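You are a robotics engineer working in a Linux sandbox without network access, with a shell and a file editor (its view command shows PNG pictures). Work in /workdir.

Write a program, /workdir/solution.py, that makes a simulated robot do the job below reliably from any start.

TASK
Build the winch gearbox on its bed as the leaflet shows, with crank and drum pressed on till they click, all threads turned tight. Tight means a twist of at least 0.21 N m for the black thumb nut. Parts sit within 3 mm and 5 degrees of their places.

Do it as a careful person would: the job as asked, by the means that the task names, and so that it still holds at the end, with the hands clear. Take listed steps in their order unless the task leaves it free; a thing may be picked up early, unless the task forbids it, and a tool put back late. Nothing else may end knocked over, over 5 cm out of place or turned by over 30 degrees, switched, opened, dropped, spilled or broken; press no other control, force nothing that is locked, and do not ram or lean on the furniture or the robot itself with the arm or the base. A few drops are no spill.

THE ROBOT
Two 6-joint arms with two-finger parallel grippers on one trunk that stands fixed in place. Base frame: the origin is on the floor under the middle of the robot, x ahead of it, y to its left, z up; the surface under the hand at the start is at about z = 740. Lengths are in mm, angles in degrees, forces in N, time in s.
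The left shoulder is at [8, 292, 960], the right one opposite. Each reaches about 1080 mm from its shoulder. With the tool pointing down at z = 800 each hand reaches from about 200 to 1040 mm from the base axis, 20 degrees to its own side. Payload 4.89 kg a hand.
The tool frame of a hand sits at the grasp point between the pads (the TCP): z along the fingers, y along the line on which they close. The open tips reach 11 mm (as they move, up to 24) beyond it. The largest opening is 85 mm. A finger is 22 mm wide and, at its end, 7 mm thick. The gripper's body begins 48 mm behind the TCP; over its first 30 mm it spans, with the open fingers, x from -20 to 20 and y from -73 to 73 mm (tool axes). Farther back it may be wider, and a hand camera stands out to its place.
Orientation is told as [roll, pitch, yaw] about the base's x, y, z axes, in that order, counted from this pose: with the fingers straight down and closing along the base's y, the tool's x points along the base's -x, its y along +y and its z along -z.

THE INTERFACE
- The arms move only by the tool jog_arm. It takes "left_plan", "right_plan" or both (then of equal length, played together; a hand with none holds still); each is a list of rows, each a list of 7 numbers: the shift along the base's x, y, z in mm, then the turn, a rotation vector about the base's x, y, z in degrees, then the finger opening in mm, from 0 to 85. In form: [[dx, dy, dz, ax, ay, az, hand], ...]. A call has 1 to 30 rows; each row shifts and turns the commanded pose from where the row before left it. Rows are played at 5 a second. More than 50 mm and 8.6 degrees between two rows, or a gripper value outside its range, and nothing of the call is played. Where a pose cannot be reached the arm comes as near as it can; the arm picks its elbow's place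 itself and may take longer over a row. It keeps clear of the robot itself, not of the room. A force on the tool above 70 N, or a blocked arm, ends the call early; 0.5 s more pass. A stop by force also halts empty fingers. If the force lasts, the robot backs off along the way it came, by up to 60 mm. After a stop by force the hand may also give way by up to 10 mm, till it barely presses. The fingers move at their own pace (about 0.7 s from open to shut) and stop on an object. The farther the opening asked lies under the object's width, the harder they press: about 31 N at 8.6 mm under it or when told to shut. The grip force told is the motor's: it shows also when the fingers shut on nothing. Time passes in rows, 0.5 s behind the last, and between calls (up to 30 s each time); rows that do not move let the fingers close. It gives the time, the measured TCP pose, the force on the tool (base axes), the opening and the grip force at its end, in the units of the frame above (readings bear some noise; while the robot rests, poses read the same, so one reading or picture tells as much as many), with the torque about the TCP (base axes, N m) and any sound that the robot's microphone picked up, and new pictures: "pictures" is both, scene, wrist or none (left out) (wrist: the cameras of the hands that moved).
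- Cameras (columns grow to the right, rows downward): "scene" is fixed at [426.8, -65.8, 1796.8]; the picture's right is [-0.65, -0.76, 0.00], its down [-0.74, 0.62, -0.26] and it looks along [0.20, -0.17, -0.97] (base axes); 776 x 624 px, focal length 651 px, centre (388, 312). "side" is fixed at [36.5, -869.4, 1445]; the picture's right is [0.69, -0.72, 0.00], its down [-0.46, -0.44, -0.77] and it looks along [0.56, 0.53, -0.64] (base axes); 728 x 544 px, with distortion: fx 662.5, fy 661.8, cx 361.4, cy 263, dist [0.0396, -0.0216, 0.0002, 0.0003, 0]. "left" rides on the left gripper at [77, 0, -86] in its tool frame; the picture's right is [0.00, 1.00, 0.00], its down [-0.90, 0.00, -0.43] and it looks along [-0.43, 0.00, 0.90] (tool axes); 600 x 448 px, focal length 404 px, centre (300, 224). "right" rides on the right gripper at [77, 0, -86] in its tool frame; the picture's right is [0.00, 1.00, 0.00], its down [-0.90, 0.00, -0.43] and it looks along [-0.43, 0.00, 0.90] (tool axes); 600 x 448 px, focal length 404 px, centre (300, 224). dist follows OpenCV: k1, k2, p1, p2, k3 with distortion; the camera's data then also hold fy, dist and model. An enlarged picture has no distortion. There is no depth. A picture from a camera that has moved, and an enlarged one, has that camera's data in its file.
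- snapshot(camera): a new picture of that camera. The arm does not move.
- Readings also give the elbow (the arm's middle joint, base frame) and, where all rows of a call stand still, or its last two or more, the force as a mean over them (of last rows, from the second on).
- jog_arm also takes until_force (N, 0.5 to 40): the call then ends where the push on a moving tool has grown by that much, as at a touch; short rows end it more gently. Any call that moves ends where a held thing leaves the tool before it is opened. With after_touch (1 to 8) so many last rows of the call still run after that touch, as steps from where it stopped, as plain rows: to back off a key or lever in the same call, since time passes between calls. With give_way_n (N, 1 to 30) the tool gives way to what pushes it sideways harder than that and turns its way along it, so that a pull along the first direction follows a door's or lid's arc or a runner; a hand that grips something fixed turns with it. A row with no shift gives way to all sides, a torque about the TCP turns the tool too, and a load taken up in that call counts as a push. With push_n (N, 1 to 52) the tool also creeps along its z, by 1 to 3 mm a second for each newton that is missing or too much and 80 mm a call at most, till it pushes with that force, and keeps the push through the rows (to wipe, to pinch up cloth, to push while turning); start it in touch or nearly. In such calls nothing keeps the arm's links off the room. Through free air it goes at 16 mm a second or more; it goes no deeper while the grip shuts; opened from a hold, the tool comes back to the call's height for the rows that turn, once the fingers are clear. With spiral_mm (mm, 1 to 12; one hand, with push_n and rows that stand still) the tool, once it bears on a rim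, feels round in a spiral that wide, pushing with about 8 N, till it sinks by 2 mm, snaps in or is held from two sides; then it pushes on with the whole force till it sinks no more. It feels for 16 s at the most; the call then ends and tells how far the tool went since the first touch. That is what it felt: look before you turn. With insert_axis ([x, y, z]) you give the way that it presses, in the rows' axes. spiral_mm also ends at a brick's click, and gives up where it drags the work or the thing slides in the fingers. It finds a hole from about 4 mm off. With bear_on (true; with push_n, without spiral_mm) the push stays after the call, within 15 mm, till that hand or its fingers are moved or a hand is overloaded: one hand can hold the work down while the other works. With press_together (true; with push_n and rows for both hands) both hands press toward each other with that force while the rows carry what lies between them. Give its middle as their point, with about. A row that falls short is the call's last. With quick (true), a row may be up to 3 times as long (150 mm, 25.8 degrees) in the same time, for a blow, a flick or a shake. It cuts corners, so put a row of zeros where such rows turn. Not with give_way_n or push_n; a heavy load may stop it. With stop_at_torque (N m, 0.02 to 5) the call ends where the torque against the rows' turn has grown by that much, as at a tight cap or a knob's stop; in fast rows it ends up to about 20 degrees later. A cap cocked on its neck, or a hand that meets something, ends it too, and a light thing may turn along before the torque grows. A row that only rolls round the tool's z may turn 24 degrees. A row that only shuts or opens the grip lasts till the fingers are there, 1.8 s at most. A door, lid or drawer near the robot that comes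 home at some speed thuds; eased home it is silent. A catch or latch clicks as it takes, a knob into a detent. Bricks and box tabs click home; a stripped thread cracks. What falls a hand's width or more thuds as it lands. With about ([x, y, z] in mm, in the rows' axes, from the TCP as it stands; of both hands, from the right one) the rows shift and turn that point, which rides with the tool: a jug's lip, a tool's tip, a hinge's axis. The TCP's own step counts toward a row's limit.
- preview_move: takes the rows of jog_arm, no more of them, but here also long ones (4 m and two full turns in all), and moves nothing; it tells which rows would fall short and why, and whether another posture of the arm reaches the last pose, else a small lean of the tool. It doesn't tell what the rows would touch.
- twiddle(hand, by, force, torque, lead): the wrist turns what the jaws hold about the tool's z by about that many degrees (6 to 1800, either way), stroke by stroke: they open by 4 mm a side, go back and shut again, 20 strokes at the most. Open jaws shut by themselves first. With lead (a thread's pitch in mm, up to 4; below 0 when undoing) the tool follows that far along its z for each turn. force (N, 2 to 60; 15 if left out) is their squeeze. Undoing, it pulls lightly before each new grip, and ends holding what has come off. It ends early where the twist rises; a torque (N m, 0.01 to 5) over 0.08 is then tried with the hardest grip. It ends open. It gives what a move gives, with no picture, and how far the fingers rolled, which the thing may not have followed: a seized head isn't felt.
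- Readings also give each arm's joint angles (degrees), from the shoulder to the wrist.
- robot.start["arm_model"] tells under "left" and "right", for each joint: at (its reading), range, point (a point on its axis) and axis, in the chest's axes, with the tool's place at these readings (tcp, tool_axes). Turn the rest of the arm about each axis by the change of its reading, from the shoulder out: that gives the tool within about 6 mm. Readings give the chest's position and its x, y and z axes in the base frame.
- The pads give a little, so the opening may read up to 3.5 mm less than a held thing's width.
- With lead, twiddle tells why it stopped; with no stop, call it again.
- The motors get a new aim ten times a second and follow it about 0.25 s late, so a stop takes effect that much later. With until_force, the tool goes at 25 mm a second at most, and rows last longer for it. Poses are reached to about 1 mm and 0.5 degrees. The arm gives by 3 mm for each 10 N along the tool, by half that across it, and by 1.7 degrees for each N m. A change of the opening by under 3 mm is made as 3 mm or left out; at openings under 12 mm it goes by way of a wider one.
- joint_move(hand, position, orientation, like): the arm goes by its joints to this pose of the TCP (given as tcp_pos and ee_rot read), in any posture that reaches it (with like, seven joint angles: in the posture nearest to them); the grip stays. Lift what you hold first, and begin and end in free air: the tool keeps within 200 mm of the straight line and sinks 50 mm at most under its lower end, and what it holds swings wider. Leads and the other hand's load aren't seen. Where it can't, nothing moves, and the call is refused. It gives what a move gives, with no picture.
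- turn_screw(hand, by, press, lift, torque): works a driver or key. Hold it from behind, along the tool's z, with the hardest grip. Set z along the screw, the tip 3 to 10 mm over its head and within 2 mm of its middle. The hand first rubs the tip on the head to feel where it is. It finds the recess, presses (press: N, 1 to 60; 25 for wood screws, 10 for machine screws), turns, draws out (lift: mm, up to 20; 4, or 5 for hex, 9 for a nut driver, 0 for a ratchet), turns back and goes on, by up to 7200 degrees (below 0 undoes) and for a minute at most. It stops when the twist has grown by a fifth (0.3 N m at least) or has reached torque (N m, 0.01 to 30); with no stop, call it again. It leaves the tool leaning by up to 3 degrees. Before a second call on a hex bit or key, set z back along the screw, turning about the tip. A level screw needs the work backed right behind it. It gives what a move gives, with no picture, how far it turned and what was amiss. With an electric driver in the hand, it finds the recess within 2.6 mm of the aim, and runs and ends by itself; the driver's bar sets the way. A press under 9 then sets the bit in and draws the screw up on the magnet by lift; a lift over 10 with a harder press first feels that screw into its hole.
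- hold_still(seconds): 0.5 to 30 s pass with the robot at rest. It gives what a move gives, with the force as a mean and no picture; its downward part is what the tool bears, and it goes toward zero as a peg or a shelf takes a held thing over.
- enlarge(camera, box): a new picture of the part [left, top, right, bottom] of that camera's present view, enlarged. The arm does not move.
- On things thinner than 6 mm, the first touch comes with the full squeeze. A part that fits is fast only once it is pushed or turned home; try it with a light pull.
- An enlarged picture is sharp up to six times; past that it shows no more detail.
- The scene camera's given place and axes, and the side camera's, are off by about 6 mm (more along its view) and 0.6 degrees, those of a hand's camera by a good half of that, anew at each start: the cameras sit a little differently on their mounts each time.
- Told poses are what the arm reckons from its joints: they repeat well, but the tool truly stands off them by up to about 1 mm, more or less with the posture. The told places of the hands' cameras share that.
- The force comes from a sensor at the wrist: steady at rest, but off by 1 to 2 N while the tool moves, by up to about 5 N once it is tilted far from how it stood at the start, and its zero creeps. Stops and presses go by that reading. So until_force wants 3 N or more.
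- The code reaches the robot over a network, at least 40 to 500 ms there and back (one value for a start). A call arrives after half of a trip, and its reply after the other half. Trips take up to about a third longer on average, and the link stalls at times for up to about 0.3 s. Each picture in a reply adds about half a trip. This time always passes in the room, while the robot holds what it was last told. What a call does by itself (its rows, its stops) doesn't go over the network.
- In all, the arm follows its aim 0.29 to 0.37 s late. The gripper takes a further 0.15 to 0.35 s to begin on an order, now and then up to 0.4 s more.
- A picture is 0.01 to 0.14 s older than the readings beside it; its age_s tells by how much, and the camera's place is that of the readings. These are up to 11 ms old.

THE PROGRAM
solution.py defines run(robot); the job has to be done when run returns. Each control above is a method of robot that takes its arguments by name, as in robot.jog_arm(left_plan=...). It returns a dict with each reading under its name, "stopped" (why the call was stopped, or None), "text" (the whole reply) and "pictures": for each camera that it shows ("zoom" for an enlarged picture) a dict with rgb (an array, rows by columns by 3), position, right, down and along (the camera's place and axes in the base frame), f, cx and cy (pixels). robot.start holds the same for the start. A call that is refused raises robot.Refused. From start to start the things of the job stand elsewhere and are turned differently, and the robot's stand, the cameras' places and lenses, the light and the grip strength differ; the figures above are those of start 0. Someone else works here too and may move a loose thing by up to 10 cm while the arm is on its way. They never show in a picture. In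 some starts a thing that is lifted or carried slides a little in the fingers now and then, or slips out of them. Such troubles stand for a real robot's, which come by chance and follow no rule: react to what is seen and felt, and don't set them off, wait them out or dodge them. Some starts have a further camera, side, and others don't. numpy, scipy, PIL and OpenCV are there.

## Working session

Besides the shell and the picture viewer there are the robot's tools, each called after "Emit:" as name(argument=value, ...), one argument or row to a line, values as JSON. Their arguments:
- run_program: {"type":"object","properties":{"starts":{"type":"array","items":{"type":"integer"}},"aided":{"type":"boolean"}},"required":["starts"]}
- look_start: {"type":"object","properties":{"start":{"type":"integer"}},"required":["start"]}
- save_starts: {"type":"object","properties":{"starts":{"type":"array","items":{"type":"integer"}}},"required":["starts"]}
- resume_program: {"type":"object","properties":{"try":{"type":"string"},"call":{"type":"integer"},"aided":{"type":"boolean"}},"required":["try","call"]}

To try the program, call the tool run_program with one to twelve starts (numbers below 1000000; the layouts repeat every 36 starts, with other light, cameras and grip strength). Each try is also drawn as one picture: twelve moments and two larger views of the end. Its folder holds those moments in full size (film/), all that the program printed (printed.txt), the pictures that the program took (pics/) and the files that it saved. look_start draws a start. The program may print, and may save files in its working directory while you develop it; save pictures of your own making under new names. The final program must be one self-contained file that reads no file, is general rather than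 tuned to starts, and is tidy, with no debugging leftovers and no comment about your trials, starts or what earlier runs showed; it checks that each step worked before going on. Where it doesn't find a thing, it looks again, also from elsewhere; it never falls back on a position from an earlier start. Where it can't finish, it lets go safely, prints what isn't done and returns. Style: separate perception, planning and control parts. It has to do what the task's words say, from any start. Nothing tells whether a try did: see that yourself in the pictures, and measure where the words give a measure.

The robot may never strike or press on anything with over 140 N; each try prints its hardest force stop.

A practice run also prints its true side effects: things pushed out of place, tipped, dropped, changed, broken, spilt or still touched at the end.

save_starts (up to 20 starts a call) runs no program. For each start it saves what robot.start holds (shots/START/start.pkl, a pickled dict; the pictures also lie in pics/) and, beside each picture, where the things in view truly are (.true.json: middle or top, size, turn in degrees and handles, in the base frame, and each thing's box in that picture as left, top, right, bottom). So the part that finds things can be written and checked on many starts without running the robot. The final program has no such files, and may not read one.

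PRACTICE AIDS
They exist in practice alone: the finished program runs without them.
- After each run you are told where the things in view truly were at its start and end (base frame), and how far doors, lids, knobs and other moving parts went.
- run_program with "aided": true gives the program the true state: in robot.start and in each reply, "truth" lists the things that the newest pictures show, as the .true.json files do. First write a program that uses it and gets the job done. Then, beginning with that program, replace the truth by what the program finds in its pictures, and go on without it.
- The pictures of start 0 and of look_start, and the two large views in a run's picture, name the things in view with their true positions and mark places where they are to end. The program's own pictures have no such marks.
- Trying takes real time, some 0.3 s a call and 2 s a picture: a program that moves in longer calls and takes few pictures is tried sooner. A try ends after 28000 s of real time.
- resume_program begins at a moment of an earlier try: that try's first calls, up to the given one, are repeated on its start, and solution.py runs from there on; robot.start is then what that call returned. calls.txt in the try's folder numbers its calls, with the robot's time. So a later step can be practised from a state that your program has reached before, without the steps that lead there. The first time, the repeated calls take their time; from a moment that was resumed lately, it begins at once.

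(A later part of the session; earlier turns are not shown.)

View /workdir/runs/003_start0/film.png

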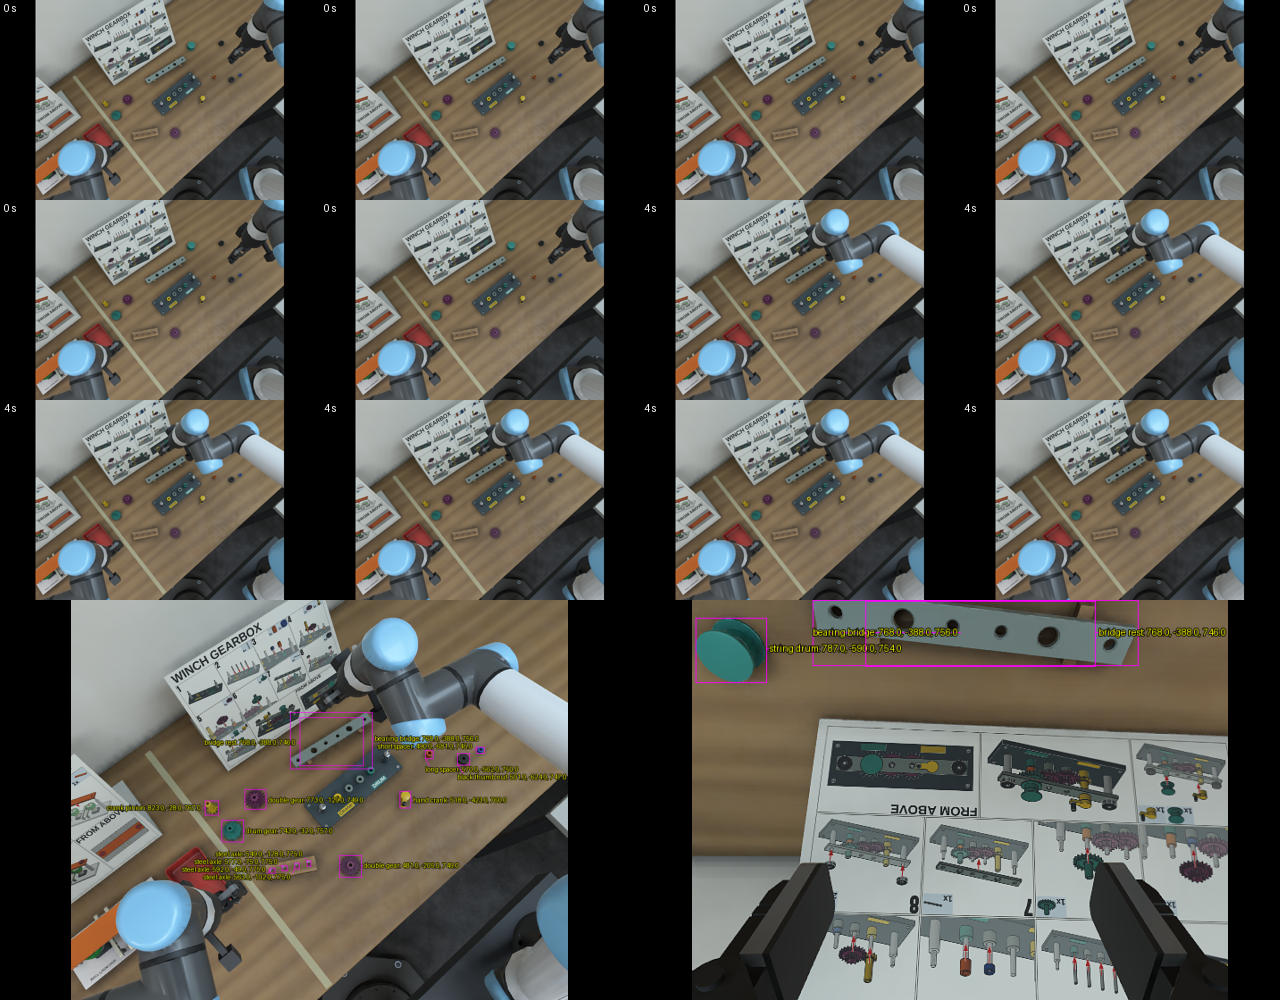

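```bash
cd /workdir && cat > solution.py <<'EOF'
import numpy as np, cv2
def run(robot):
    s = robot.start
    r = robot.joint_move(hand='right', position=[640,-320,1000], orientation=[0,-38,0])
    r = robot.jog_arm(right_plan=[[0,0,0,0,0,0,85]])
    r = robot.snapshot(camera='right')
    p = r['pictures']['right']
    print(r['text'], {k:v for k,v in r['pictures']['right'].items() if k!='rgb'})
    for t in (40, 115, 190):
        for l in (100, 200, 300, 400):
            r = robot.enlarge(camera='right', box=[l,t,l+120,t+90])
    r = robot.joint_move(hand='right', position=[500,-700,1100], orientation=[0,0,0])
    r = robot.enlarge(camera='scene', box=[140,0,450,270])
EOF
```

```text
(no output)
```

Emit:
run_program(
  starts=[0],
  aided=true,
)

```text
start 0: the program ran to its end; ended at 9 s after 17 calls; force stops 0; side effects: none; picture: runs/004_start0/film.png
truly, at the start (base frame, mm): steel axle middle [592.0, -49.0, 775.0], turned -119.0 degrees; steel axle middle [577.0, -75.0, 775.0], turned -119.0 degrees; steel axle middle [563.0, -102.0, 775.0], turned -119.0 degrees; steel axle middle [549.0, -128.0, 775.0], turned -119.0 degrees; short spacer middle [490.0, -681.0, 745.0], turned 144.0 degrees; long spacer middle [570.0, -562.0, 750.0], turned -104.0 degrees; crank pinion middle [823.0, -28.0, 767.0], turned -109.0 degrees; double gear middle [481.0, -205.0, 749.0], turned 157.0 degrees; double gear middle [773.0, -129.0, 749.0], turned -67.0 degrees; drum gear middle [743.0, -32.0, 757.0], turned -10.0 degrees; bearing bridge middle [768.0, -388.0, 756.0], turned -96.0 degrees; black thumb nut middle [501.0, -624.0, 747.0], turned -153.0 degrees; black thumb nut middle [692.0, -736.0, 747.0], turned -21.0 degrees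; hand crank middle [518.0, -423.0, 760.0], turned 123.0 degrees; string drum middle [787.0, -590.0, 754.0], turned 1.0 degrees; red thumb nut middle [717.0, 210.0, 855.0], turned -90.0 degrees
truly, at the end (base frame, mm): steel axle middle [592.0, -49.0, 775.0], turned -119.0 degrees; steel axle middle [577.0, -75.0, 775.0], turned -119.0 degrees; steel axle middle [563.0, -102.0, 775.0], turned -119.0 degrees; steel axle middle [549.0, -128.0, 775.0], turned -119.0 degrees; short spacer middle [490.0, -681.0, 745.0], turned 144.0 degrees; long spacer middle [570.0, -562.0, 750.0], turned -104.0 degrees; crank pinion middle [823.0, -28.0, 767.0], turned -109.0 degrees; double gear middle [481.0, -205.0, 749.0], turned 157.0 degrees; double gear middle [773.0, -129.0, 749.0], turned -67.0 degrees; drum gear middle [743.0, -32.0, 757.0], turned -10.0 degrees; bearing bridge middle [768.0, -388.0, 756.0], turned -96.0 degrees; black thumb nut middle [501.0, -624.0, 747.0], turned -153.0 degrees; black thumb nut middle [692.0, -736.0, 747.0], turned -21.0 degrees; hand crank middle [518.0, -423.0, 760.0], turned 123.0 degrees; string drum middle [787.0, -590.0, 754.0], turned 1.0 degrees; red thumb nut middle [717.0, 210.0, 855.0], turned -90.0 degrees
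taken {'position': array([ 526.8, -320. , 1020.6]), 'right': array([5.0e-04, 1.0e+00, 1.5e-03]), 'down': array([ 0.4469, -0.0017,  0.8946]), 'along': array([ 8.946e-01,  2.000e-04, -4.469e-01]), 'f': 404.4, 'cx': 300.0, 'cy': 224.0, 'age_s': 0.128}
```

```bash
cd /workdir && ls runs/004_start0/pics/*.png && python3 -c "
import cv2, numpy as np
ims=[cv2.imread(f'runs/004_start0/pics/{i:03d}_zoom.png') for i in range(4,16)]
g=np.vstack([np.hstack([im[:375,:500] for im in ims[r*4:r*4+4]]) for r in range(3)])
cv2.imwrite('dev/leaf.png',g[::-1,::-1])
"
```

```text
runs/004_start0/pics/000_left.png
runs/004_start0/pics/000_right.png
runs/004_start0/pics/000_scene.png
runs/004_start0/pics/000_side.png
runs/004_start0/pics/003_right.png
runs/004_start0/pics/004_zoom.png
runs/004_start0/pics/005_zoom.png
runs/004_start0/pics/006_zoom.png
runs/004_start0/pics/007_zoom.png
runs/004_start0/pics/008_zoom.png
runs/004_start0/pics/009_zoom.png
runs/004_start0/pics/011_zoom.png
runs/004_start0/pics/012_zoom.png
runs/004_start0/pics/013_zoom.png
runs/004_start0/pics/014_zoom.png
runs/004_start0/pics/015_zoom.png
runs/004_start0/pics/016_zoom.png
runs/004_start0/pics/018_zoom.png[ WARN:0@0.067] global loadsave.cpp:275 findDecoder imread_('runs/004_start0/pics/010_zoom.png'): can't open/read file: check file path/integrity
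Traceback (most recent call last):
  File "<string>", line 4, in <module>
    g=np.vstack([np.hstack([im[:375,:500] for im in ims[r*4:r*4+4]]) for r in range(3)])
                            ~~^^^^^^^^^^^
TypeError: 'NoneType' object is not subscriptable
```

View /workdir/dev/leaf.png

```text
The path /workdir/dev/leaf.png does not exist. Please provide a valid path.
```

View /workdir/runs/004_start0/pics/003_right.png

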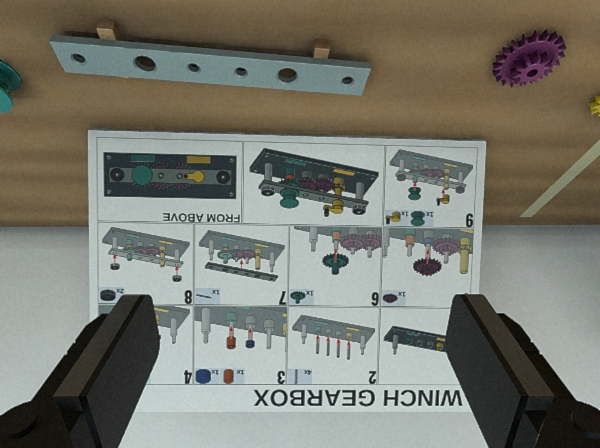

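```bash
cd /workdir && cat > solution.py <<'EOF'
import numpy as np, cv2
def run(robot):
    s = robot.start
    r = robot.joint_move(hand='right', position=[640,-340,1000], orientation=[0,-53,0])
    r = robot.jog_arm(right_plan=[[0,0,0,0,0,0,85]])
    r = robot.snapshot(camera='right')
    cv2.imwrite('full.png', r['pictures']['right']['rgb'][::-1,::-1,::-1])
    rows=[]
    for t in (0, 100, 200):
        row=[]
        for l in (100, 234, 368):
            r = robot.enlarge(camera='right', box=[l,t,l+134,t+100])
            row.append(r['pictures']['zoom']['rgb'])
        rows.append(np.hstack(row))
    cv2.imwrite('leaf.png', np.vstack(rows)[::-1,::-1,::-1])
EOF
```

```text
(no output)
```

Emit:
run_program(
  starts=[0],
  aided=true,
)

```text
start 0: the program ran to its end; ended at 6 s after 12 calls; force stops 0; side effects: none; picture: runs/005_start0/film.png
truly, at the start (base frame, mm): steel axle middle [592.0, -49.0, 775.0], turned -119.0 degrees; steel axle middle [577.0, -75.0, 775.0], turned -119.0 degrees; steel axle middle [563.0, -102.0, 775.0], turned -119.0 degrees; steel axle middle [549.0, -128.0, 775.0], turned -119.0 degrees; short spacer middle [490.0, -681.0, 745.0], turned 144.0 degrees; long spacer middle [570.0, -562.0, 750.0], turned -104.0 degrees; crank pinion middle [823.0, -28.0, 767.0], turned -109.0 degrees; double gear middle [481.0, -205.0, 749.0], turned 157.0 degrees; double gear middle [773.0, -129.0, 749.0], turned -67.0 degrees; drum gear middle [743.0, -32.0, 757.0], turned -10.0 degrees; bearing bridge middle [768.0, -388.0, 756.0], turned -96.0 degrees; black thumb nut middle [501.0, -624.0, 747.0], turned -153.0 degrees; black thumb nut middle [692.0, -736.0, 747.0], turned -21.0 degrees; hand crank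 middle [518.0, -423.0, 760.0], turned 123.0 degrees; string drum middle [787.0, -590.0, 754.0], turned 1.0 degrees; red thumb nut middle [717.0, 210.0, 855.0], turned -90.0 degrees
truly, at the end (base frame, mm): steel axle middle [592.0, -49.0, 775.0], turned -119.0 degrees; steel axle middle [577.0, -75.0, 775.0], turned -119.0 degrees; steel axle middle [563.0, -102.0, 775.0], turned -119.0 degrees; steel axle middle [549.0, -128.0, 775.0], turned -119.0 degrees; short spacer middle [490.0, -681.0, 745.0], turned 144.0 degrees; long spacer middle [570.0, -562.0, 750.0], turned -104.0 degrees; crank pinion middle [823.0, -28.0, 767.0], turned -109.0 degrees; double gear middle [481.0, -205.0, 749.0], turned 157.0 degrees; double gear middle [773.0, -129.0, 749.0], turned -67.0 degrees; drum gear middle [743.0, -32.0, 757.0], turned -10.0 degrees; bearing bridge middle [768.0, -388.0, 756.0], turned -96.0 degrees; black thumb nut middle [501.0, -624.0, 747.0], turned -153.0 degrees; black thumb nut middle [692.0, -736.0, 747.0], turned -21.0 degrees; hand crank middle [518.0, -423.0, 760.0], turned 123.0 degrees; string drum middle [787.0, -590.0, 754.0], turned 1.0 degrees; red thumb nut middle [717.0, 210.0, 855.0], turned -90.0 degrees
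```

```bash
cd /workdir && ls runs/005_start0 . 
```

```text
.:
dev
pics
runs
shots
solution.py
start0

runs/005_start0:
calls.txt
film
film.png
full.png
leaf.png
pics
printed.txt
solution.py
```

View /workdir/runs/005_start0/leaf.png

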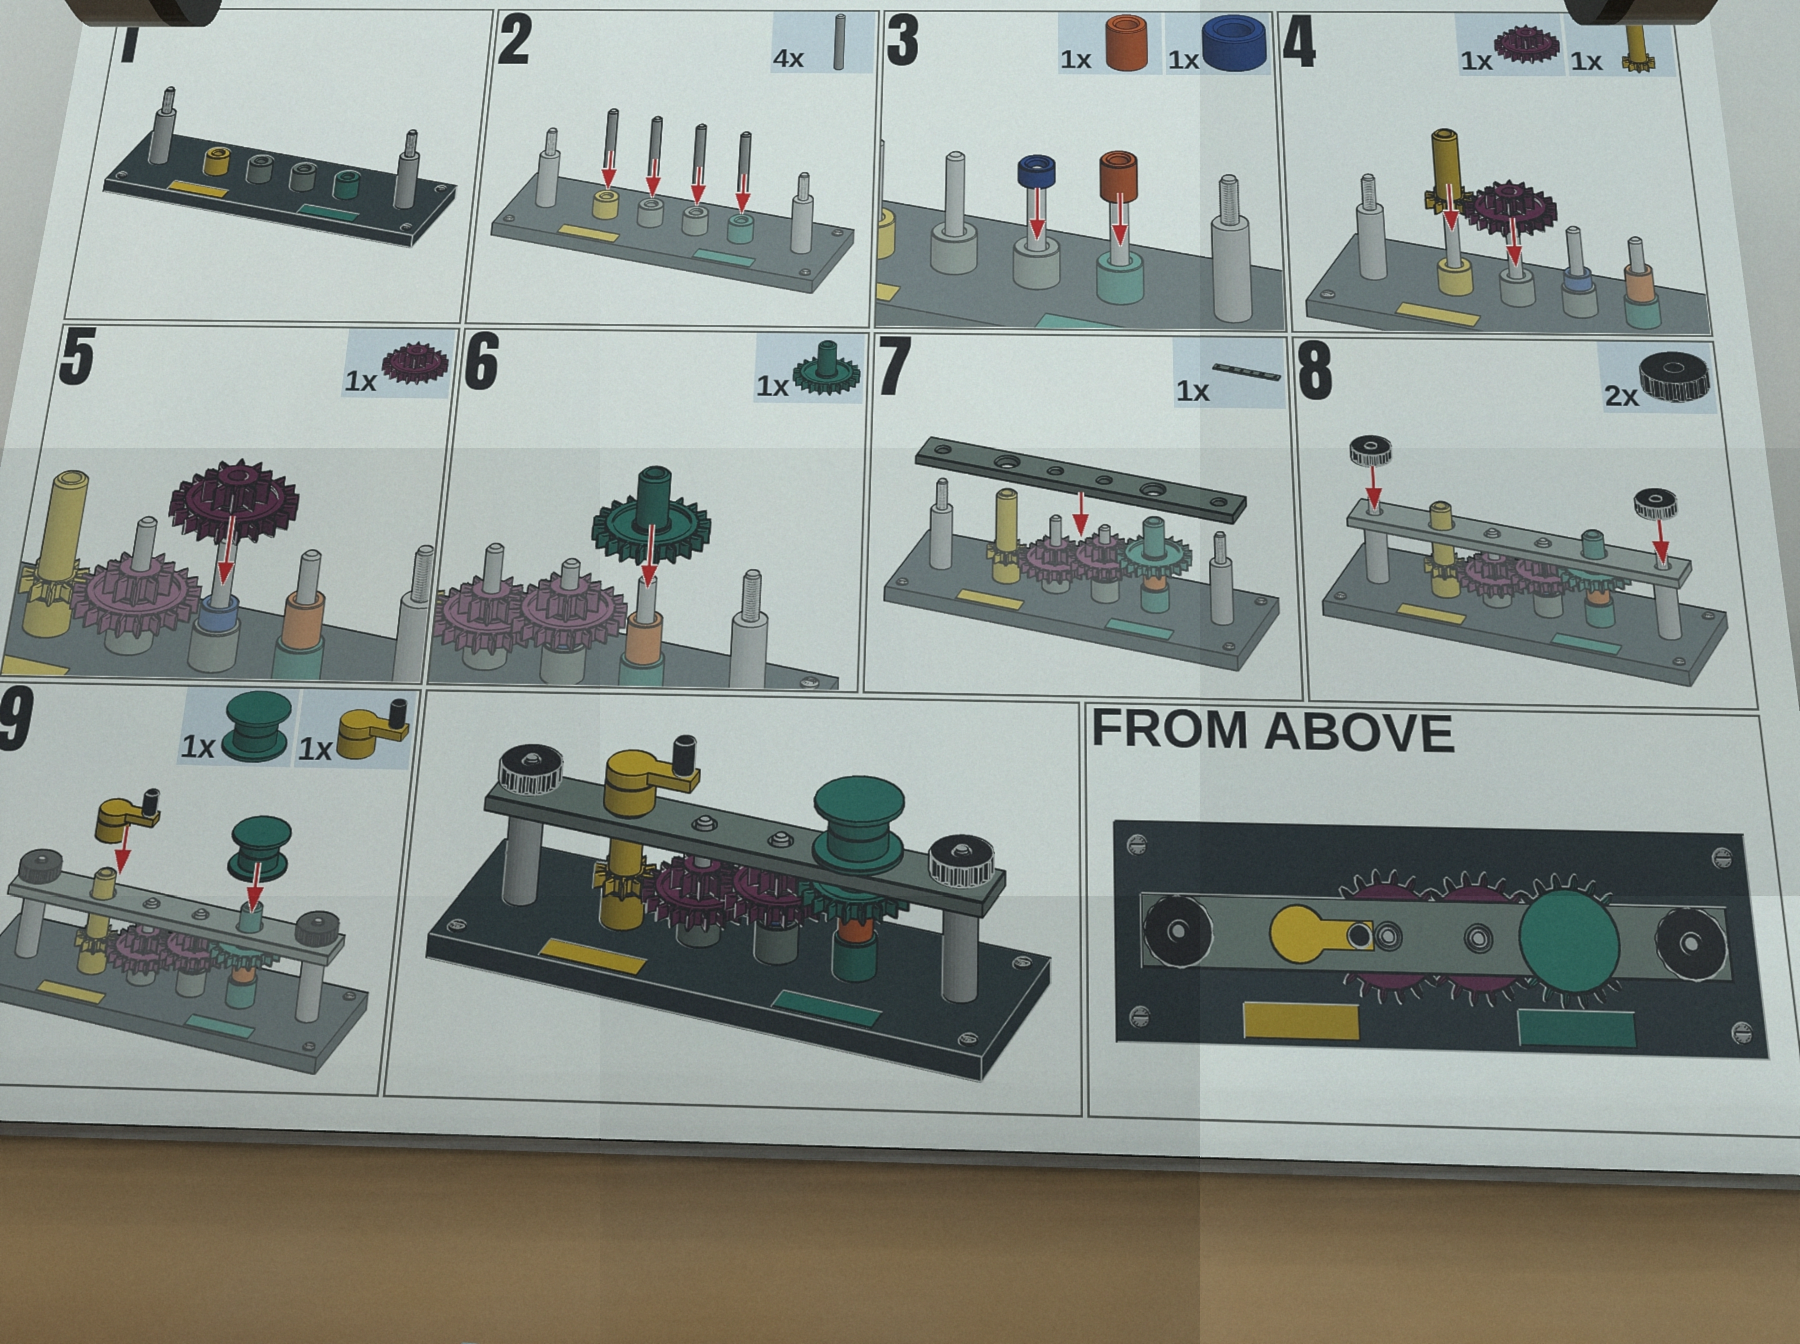

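View /workdir/dev/scenes1.png

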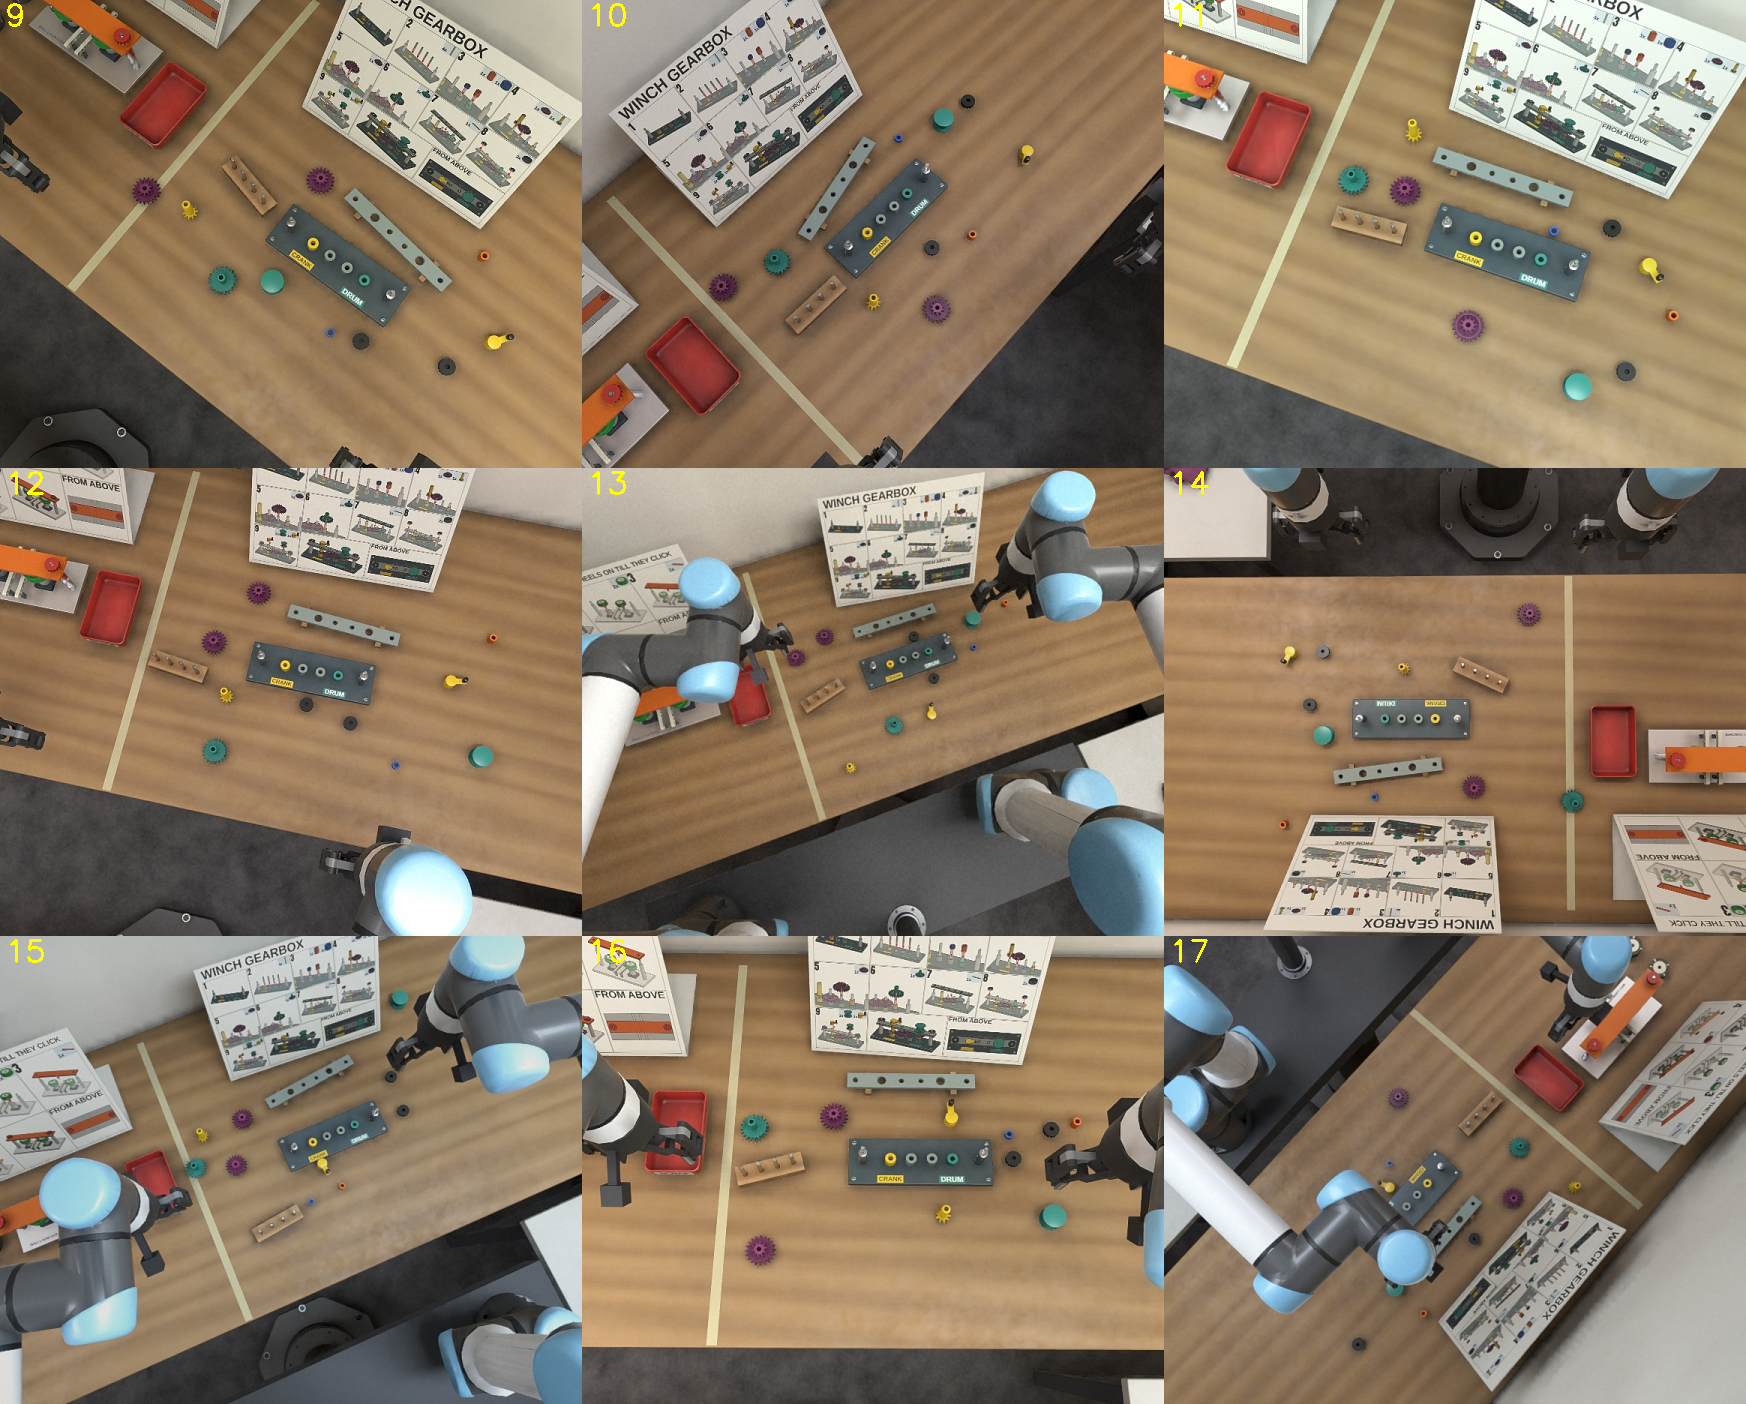

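View /workdir/dev/scenes2.png

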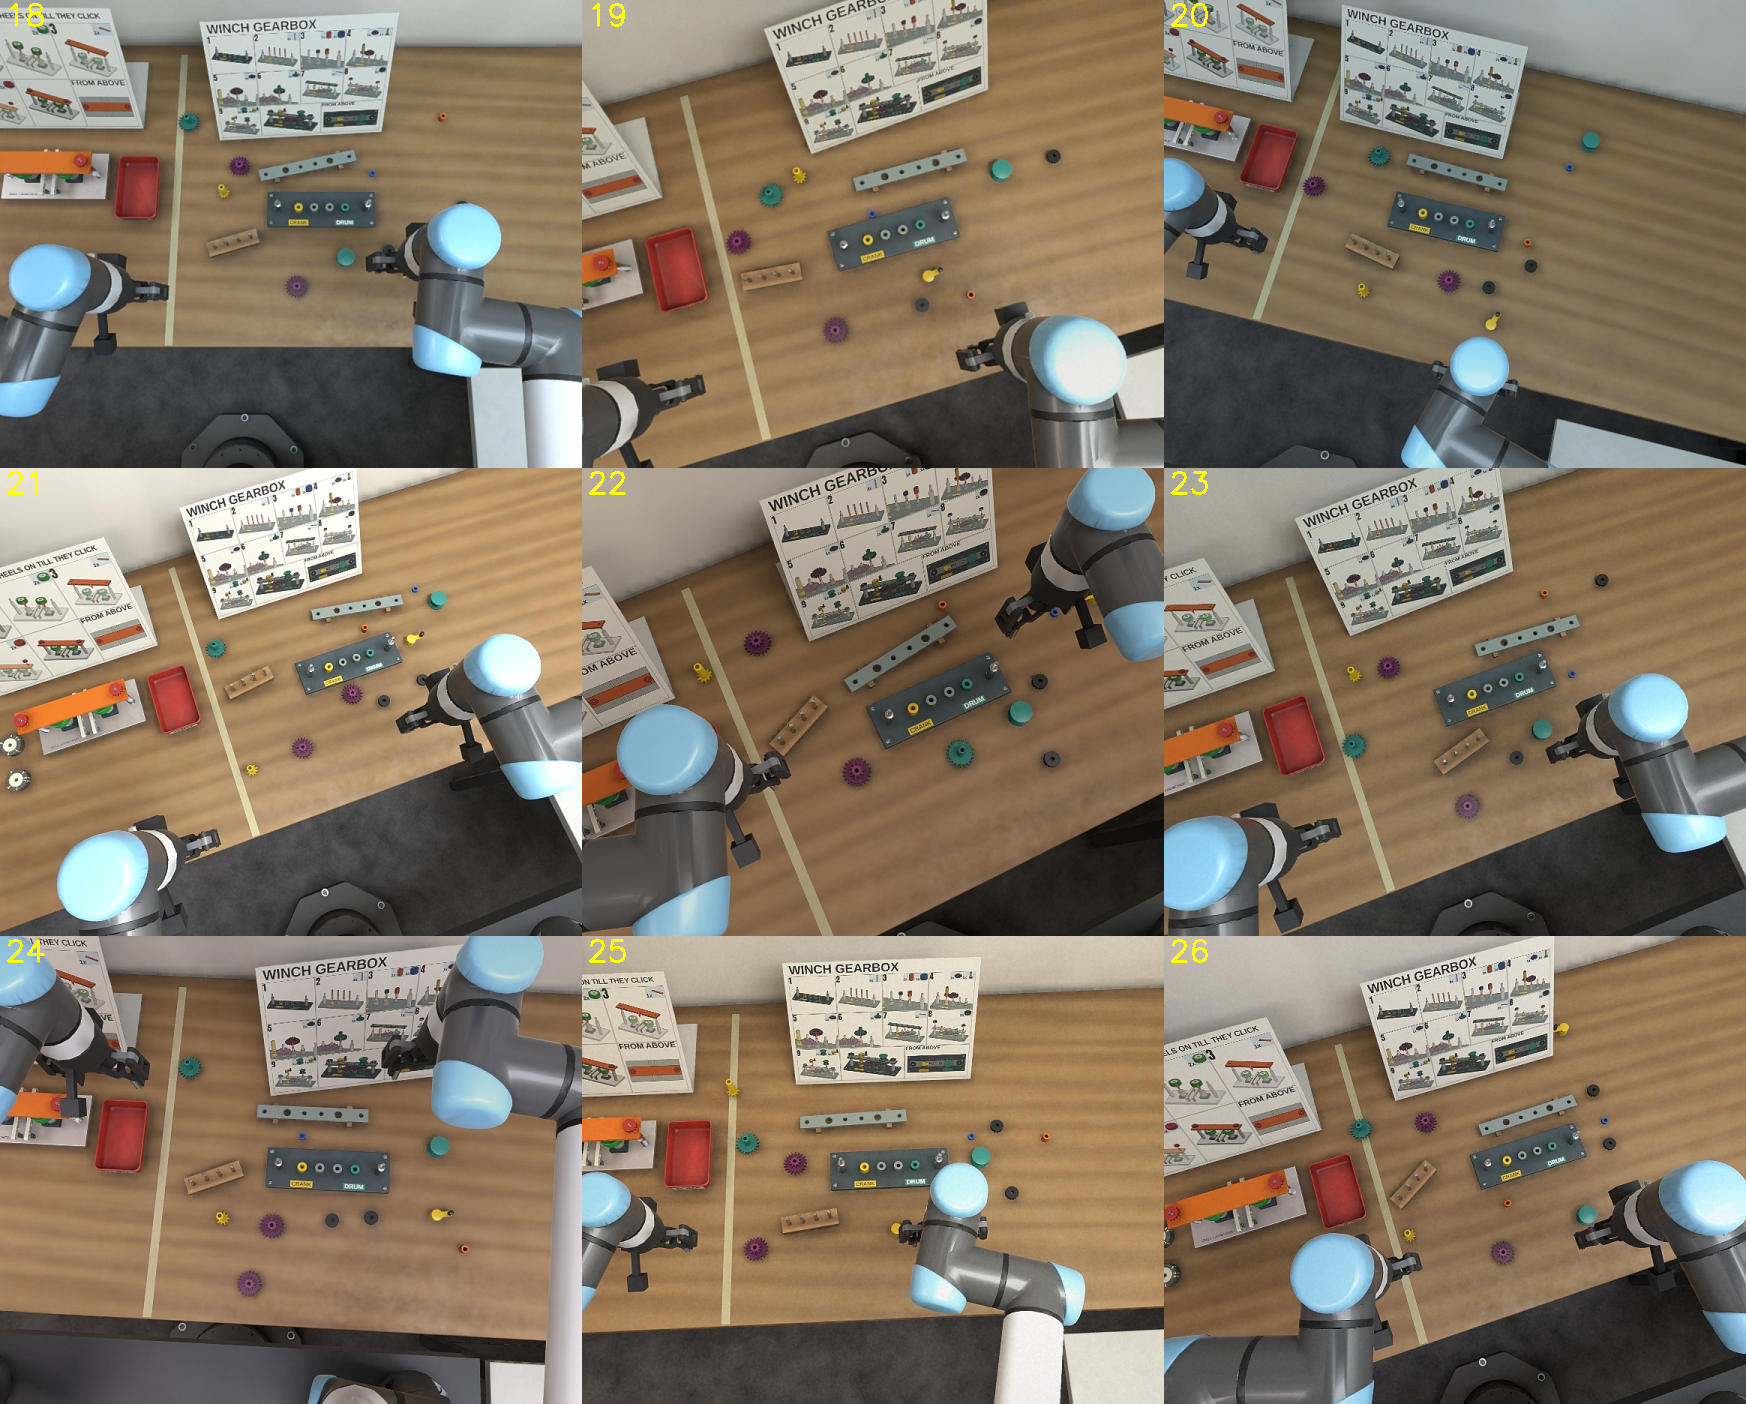

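View /workdir/dev/scenes3.png

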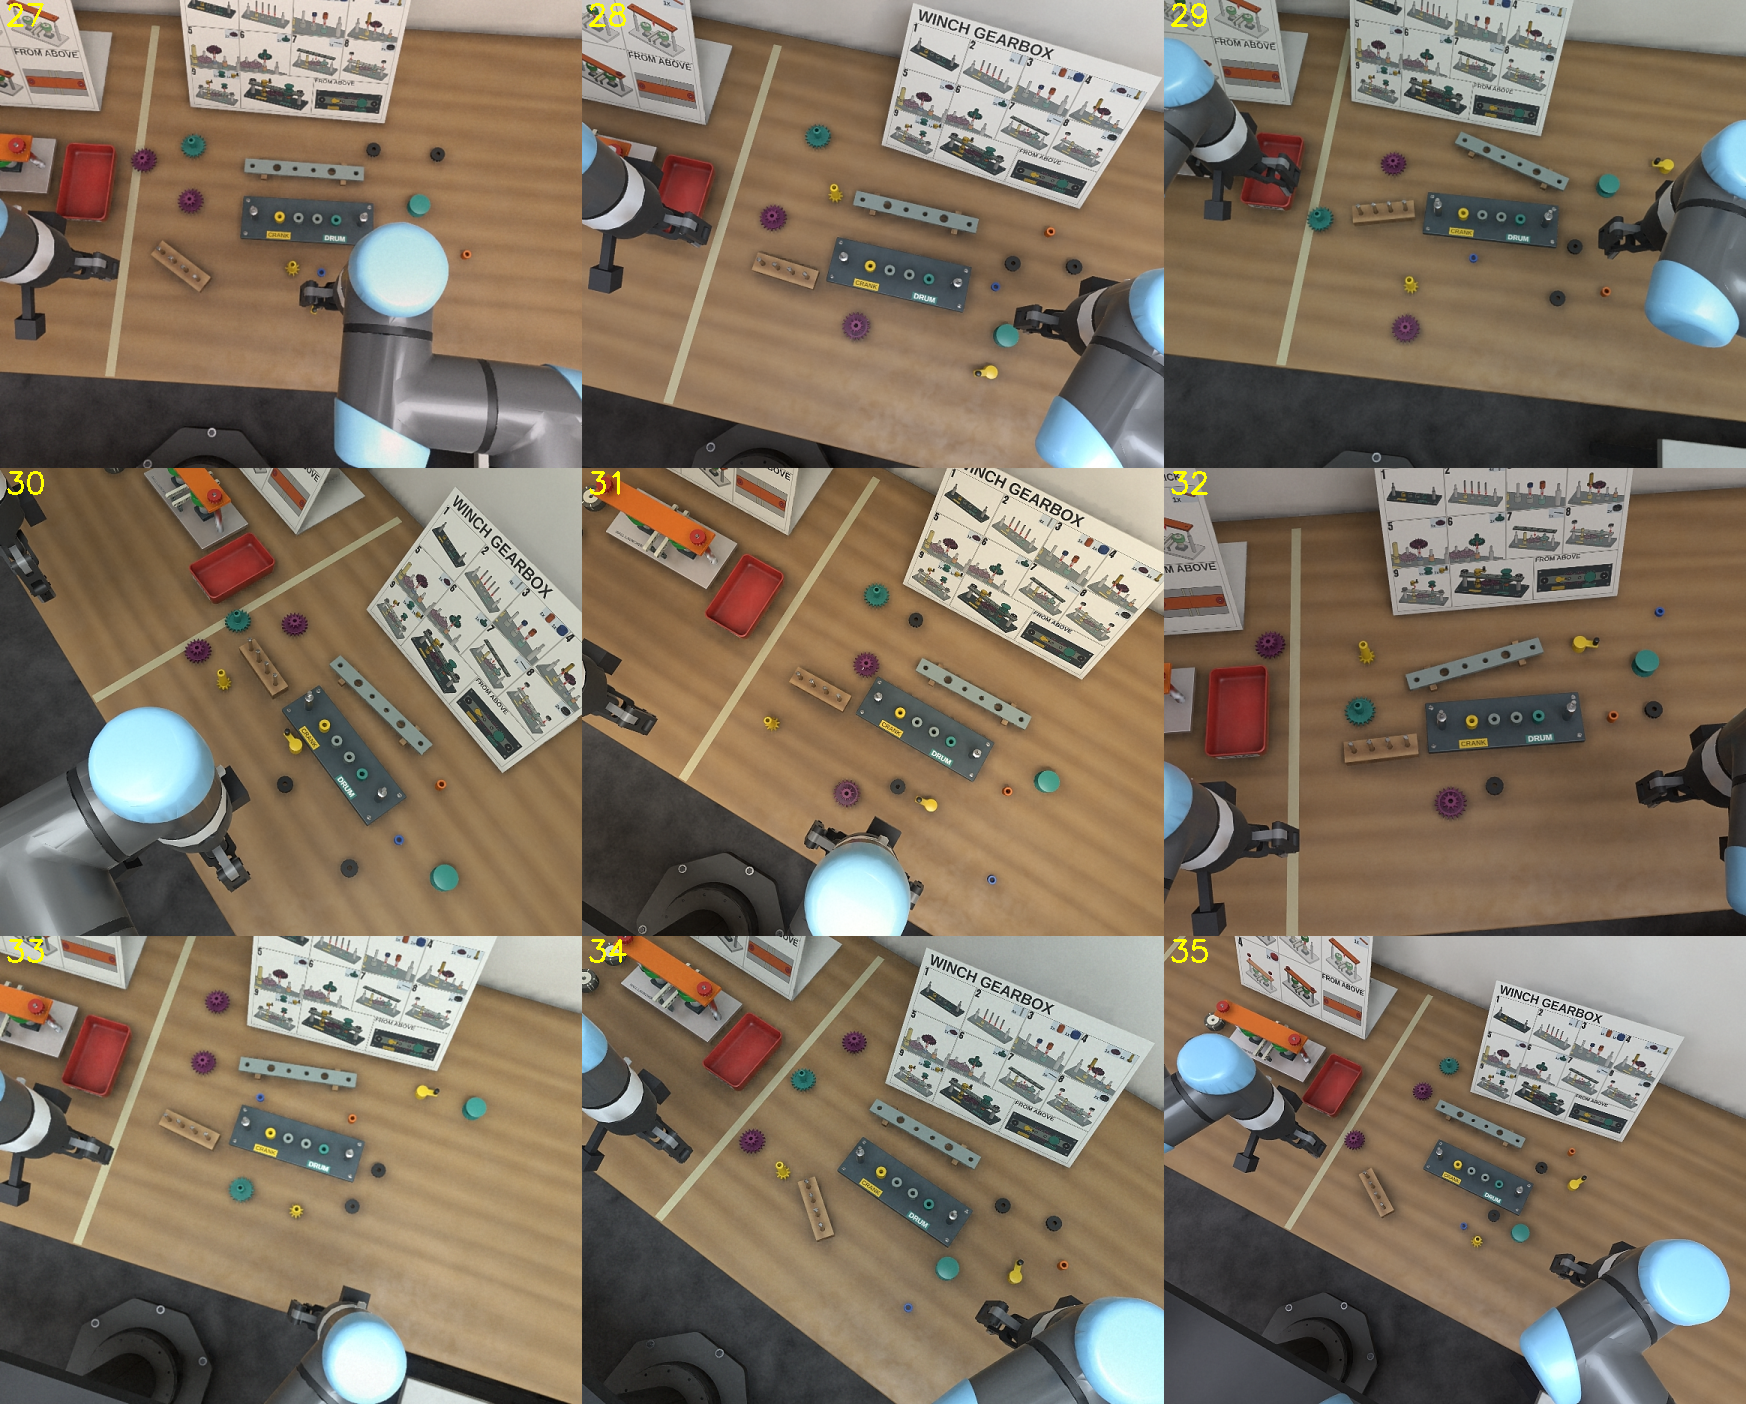

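```bash
cd /workdir && cat > solution.py <<'EOF'
import numpy as np, cv2, pickle
from scipy.spatial.transform import Rotation as Rot
R0=np.diag([-1.,1,-1])
def proj(p, X):
    d=np.asarray(X)-p['position']
    return p['cx']+p['f']*d@p['right']/(d@p['along']), p['cy']+p['f']*d@p['down']/(d@p['along'])
def run(robot):
    s = robot.start
    print(s['truth'])
    T={}
    for t in s['truth']['things'] if isinstance(s['truth'],dict) else s['truth']:
        T.setdefault(t['name'],t)
    out={}
    names=['short spacer','long spacer','black thumb nut','hand crank','string drum','double gear','drum gear','crank pinion','steel axle']
    for n in names:
        c=np.array(T[n]['centre'])
        for k,pitch in enumerate((10,-35)):
            R=Rot.from_euler('xyz',[0,pitch,0],degrees=True).as_matrix()@R0
            cam_dir=R@np.array([-0.43,0,0.903])
            pos=c-cam_dir*230-R@np.array([77,0,-86])
            r=robot.joint_move(hand='right',position=list(pos),orientation=[0,pitch,0])
            r=robot.hold_still(seconds=0.5)
            r=robot.enlarge(camera='right',box=[300-75,224-56,300+75,224+56])
            out[n,k]=r['pictures']['zoom']
    for k,(pitch,c) in enumerate([(20,[655,-370,760]),(-30,[655,-370,760])]):
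        c=np.array(c)
        R=Rot.from_euler('xyz',[0,pitch,0],degrees=True).as_matrix()@R0
        cam_dir=R@np.array([-0.43,0,0.903])
        pos=c-cam_dir*260-R@np.array([77,0,-86])
        r=robot.joint_move(hand='right',position=list(pos),orientation=[0,pitch,0])
        r=robot.hold_still(seconds=0.5)
        r=robot.snapshot(camera='right')
        print(r['truth'])
        out['bed',k]=r['pictures']['right']
        for j in range(3):
            r=robot.enlarge(camera='right',box=[60+160*j,224-70,60+160*j+160,224+50])
            out['bed',k,j]=r['pictures']['zoom']
    pickle.dump(out,open('out.pkl','wb'))
EOF
```

```text
(no output)
```

Emit:
run_program(
  starts=[0],
  aided=true,
)

```text
start 0: the program crashed; ended at 62 s after 46 calls; force stops 0; side effects: none; picture: runs/006_start0/film.png
truly, at the start (base frame, mm): steel axle middle [592.0, -49.0, 775.0], turned -119.0 degrees; steel axle middle [577.0, -75.0, 775.0], turned -119.0 degrees; steel axle middle [563.0, -102.0, 775.0], turned -119.0 degrees; steel axle middle [549.0, -128.0, 775.0], turned -119.0 degrees; short spacer middle [490.0, -681.0, 745.0], turned 144.0 degrees; long spacer middle [570.0, -562.0, 750.0], turned -104.0 degrees; crank pinion middle [823.0, -28.0, 767.0], turned -109.0 degrees; double gear middle [481.0, -205.0, 749.0], turned 157.0 degrees; double gear middle [773.0, -129.0, 749.0], turned -67.0 degrees; drum gear middle [743.0, -32.0, 757.0], turned -10.0 degrees; bearing bridge middle [768.0, -388.0, 756.0], turned -96.0 degrees; black thumb nut middle [501.0, -624.0, 747.0], turned -153.0 degrees; black thumb nut middle [692.0, -736.0, 747.0], turned -21.0 degrees; hand crank middle [518.0, -423.0, 760.0], turned 123.0 degrees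; string drum middle [787.0, -590.0, 754.0], turned 1.0 degrees; red thumb nut middle [717.0, 210.0, 855.0], turned -90.0 degrees
truly, at the end (base frame, mm): steel axle middle [677.0, 0.0, 775.0], turned -114.0 degrees; steel axle middle [660.0, -24.0, 775.0], turned -114.0 degrees; steel axle middle [642.0, -48.0, 775.0], turned -114.0 degrees; steel axle middle [625.0, -73.0, 775.0], turned -114.0 degrees; short spacer middle [490.0, -681.0, 745.0], turned 144.0 degrees; long spacer middle [570.0, -562.0, 750.0], turned -104.0 degrees; crank pinion middle [823.0, -28.0, 767.0], turned -109.0 degrees; double gear middle [481.0, -205.0, 749.0], turned 157.0 degrees; double gear middle [773.0, -129.0, 749.0], turned -67.0 degrees; drum gear middle [743.0, -32.0, 757.0], turned -10.0 degrees; bearing bridge middle [768.0, -388.0, 756.0], turned -96.0 degrees; black thumb nut middle [501.0, -624.0, 747.0], turned -153.0 degrees; black thumb nut middle [692.0, -736.0, 747.0], turned -21.0 degrees; hand crank middle [518.0, -423.0, 760.0], turned 123.0 degrees; string drum middle [787.0, -590.0, 754.0], turned 1.0 degrees; axle block middle [648.0, -37.0, 751.0], turned -125.0 degrees
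': 0, 'foot_top_z': [745.0, 805.0]}, {'name': 'steel axle', 'centre': [549.0, -128.0, 775.0], 'size': [8.0, 8.0, 60.0], 'yaw': -119.0, 'tilt': 0, 'foot_top_z': [745.0, 805.0]}, {'name': 'short spacer', 'centre': [490.0, -681.0, 745.0], 'size': [16.0, 16.0, 10.0], 'yaw': 144.0, 'tilt': 0, 'foot_top_z': [740.0, 750.0]}, {'name': 'long spacer', 'centre': [570.0, -562.0, 750.0], 'size': [16.0, 16.0, 20.0], 'yaw': -104.0, 'tilt': 0, 'foot_top_z': [740.0, 760.0]}, {'name': 'crank pinion', 'centre': [823.0, -28.0, 767.0], 'size': [30.0, 28.0, 55.0], 'yaw': -109.0, 'tilt': 0, 'foot_top_z': [740.0, 795.0]}, {'name': 'double gear', 'centre': [481.0, -205.0, 749.0], 'size': [54.0, 54.0, 19.0], 'yaw': 157.0, 'tilt': 0, 'foot_top_z': [740.0, 759.0]}, {'name': 'double gear', 'centre': [773.0, -129.0, 749.0], 'size': [54.0, 54.0, 19.0], 'yaw': -67.0, 'tilt': 0, 'foot_top_z': [740.0, 759.0]}, {'name': 'drum gear', 'centre': [743.0, -32.0, 757.0], 'size': [54.0, 54.0, 35.0], 'yaw': -10.0, 'tilt': 0, 'foot_top_z': [740.0, 775.0]}, {'name': 'bearing bridge', 'centre': [768.0, -388.0, 756.0], 'size': [248.0, 30.0, 8.0], 'yaw': -96.0, 'tilt': 0, 'foot_top_z': [752.0, 760.0]}, {'name': 'black thumb nut', 'centre': [501.0, -624.0, 747.0], 'size': [30.0, 30.0, 14.0], 'yaw': -153.0, 'tilt': 0, 'foot_top_z': [740.0, 754.0]}, {'name': 'black thumb nut', 'centre': [692.0, -736.0, 747.0], 'size': [30.0, 30.0, 14.0], 'yaw': -21.0, 'tilt': 0, 'foot_top_z': [740.0, 754.0]}, {'name': 'hand crank', 'centre': [518.0, -423.0, 760.0], 'size': [44.0, 24.0, 40.0], 'yaw': 123.0, 'tilt': 0, 'foot_top_z': [740.0, 780.0]}, {'name': 'string drum', 'centre': [787.0, -590.0, 754.0], 'size': [42.0, 42.0, 28.0], 'yaw': 1.0, 'tilt': 0, 'foot_top_z': [740.0, 768.0]}, {'name': 'red thumb nut', 'centre': [717.0, 210.0, 855.0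], 'size': [30.0, 30.0, 14.0], 'yaw': -90.0, 'tilt': 0, 'foot_top_z': [848.0, 862.0]}]
Traceback (most recent call last):
  File "solution.py", line 21, in run
    r=robot.joint_move(hand='right',position=list(pos),orientation=[0,pitch,0])
Refused: it found no way there; nothing moved
```

```bash
cd /workdir && python3 - <<'EOF'
s=open('solution.py').read()
s=s.replace("""            r=robot.joint_move(hand='right',position=list(pos),orientation=[0,pitch,0])
            r=robot.hold_still(seconds=0.5)
            r=robot.enlarge(camera='right',box=[300-75,224-56,300+75,224+56])
""","""            hand='right' if c[1]<-150 else 'left'
            try:
                r=robot.joint_move(hand=hand,position=list(pos),orientation=[0,pitch,0])
            except robot.Refused as e:
                print(n,k,e); continue
            r=robot.hold_still(seconds=0.5)
            r=robot.enlarge(camera=hand,box=[300-75,224-56,300+75,224+56])
""").replace("    print(s['truth'])\n","")
s=s.replace("""    for n in names:
""","""    for n in names:
        if n=='drum gear': robot.joint_move(hand='right',position=[500,-600,1000],orientation=[0,0,0])
""")
s=s.replace("""    for k,(pitch,c) in""","""    robot.joint_move(hand='left',position=[500,200,1050],orientation=[0,0,0])
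    for k,(pitch,c) in""")
open('solution.py','w').write(s)
EOF
```

```text
(no output)
```

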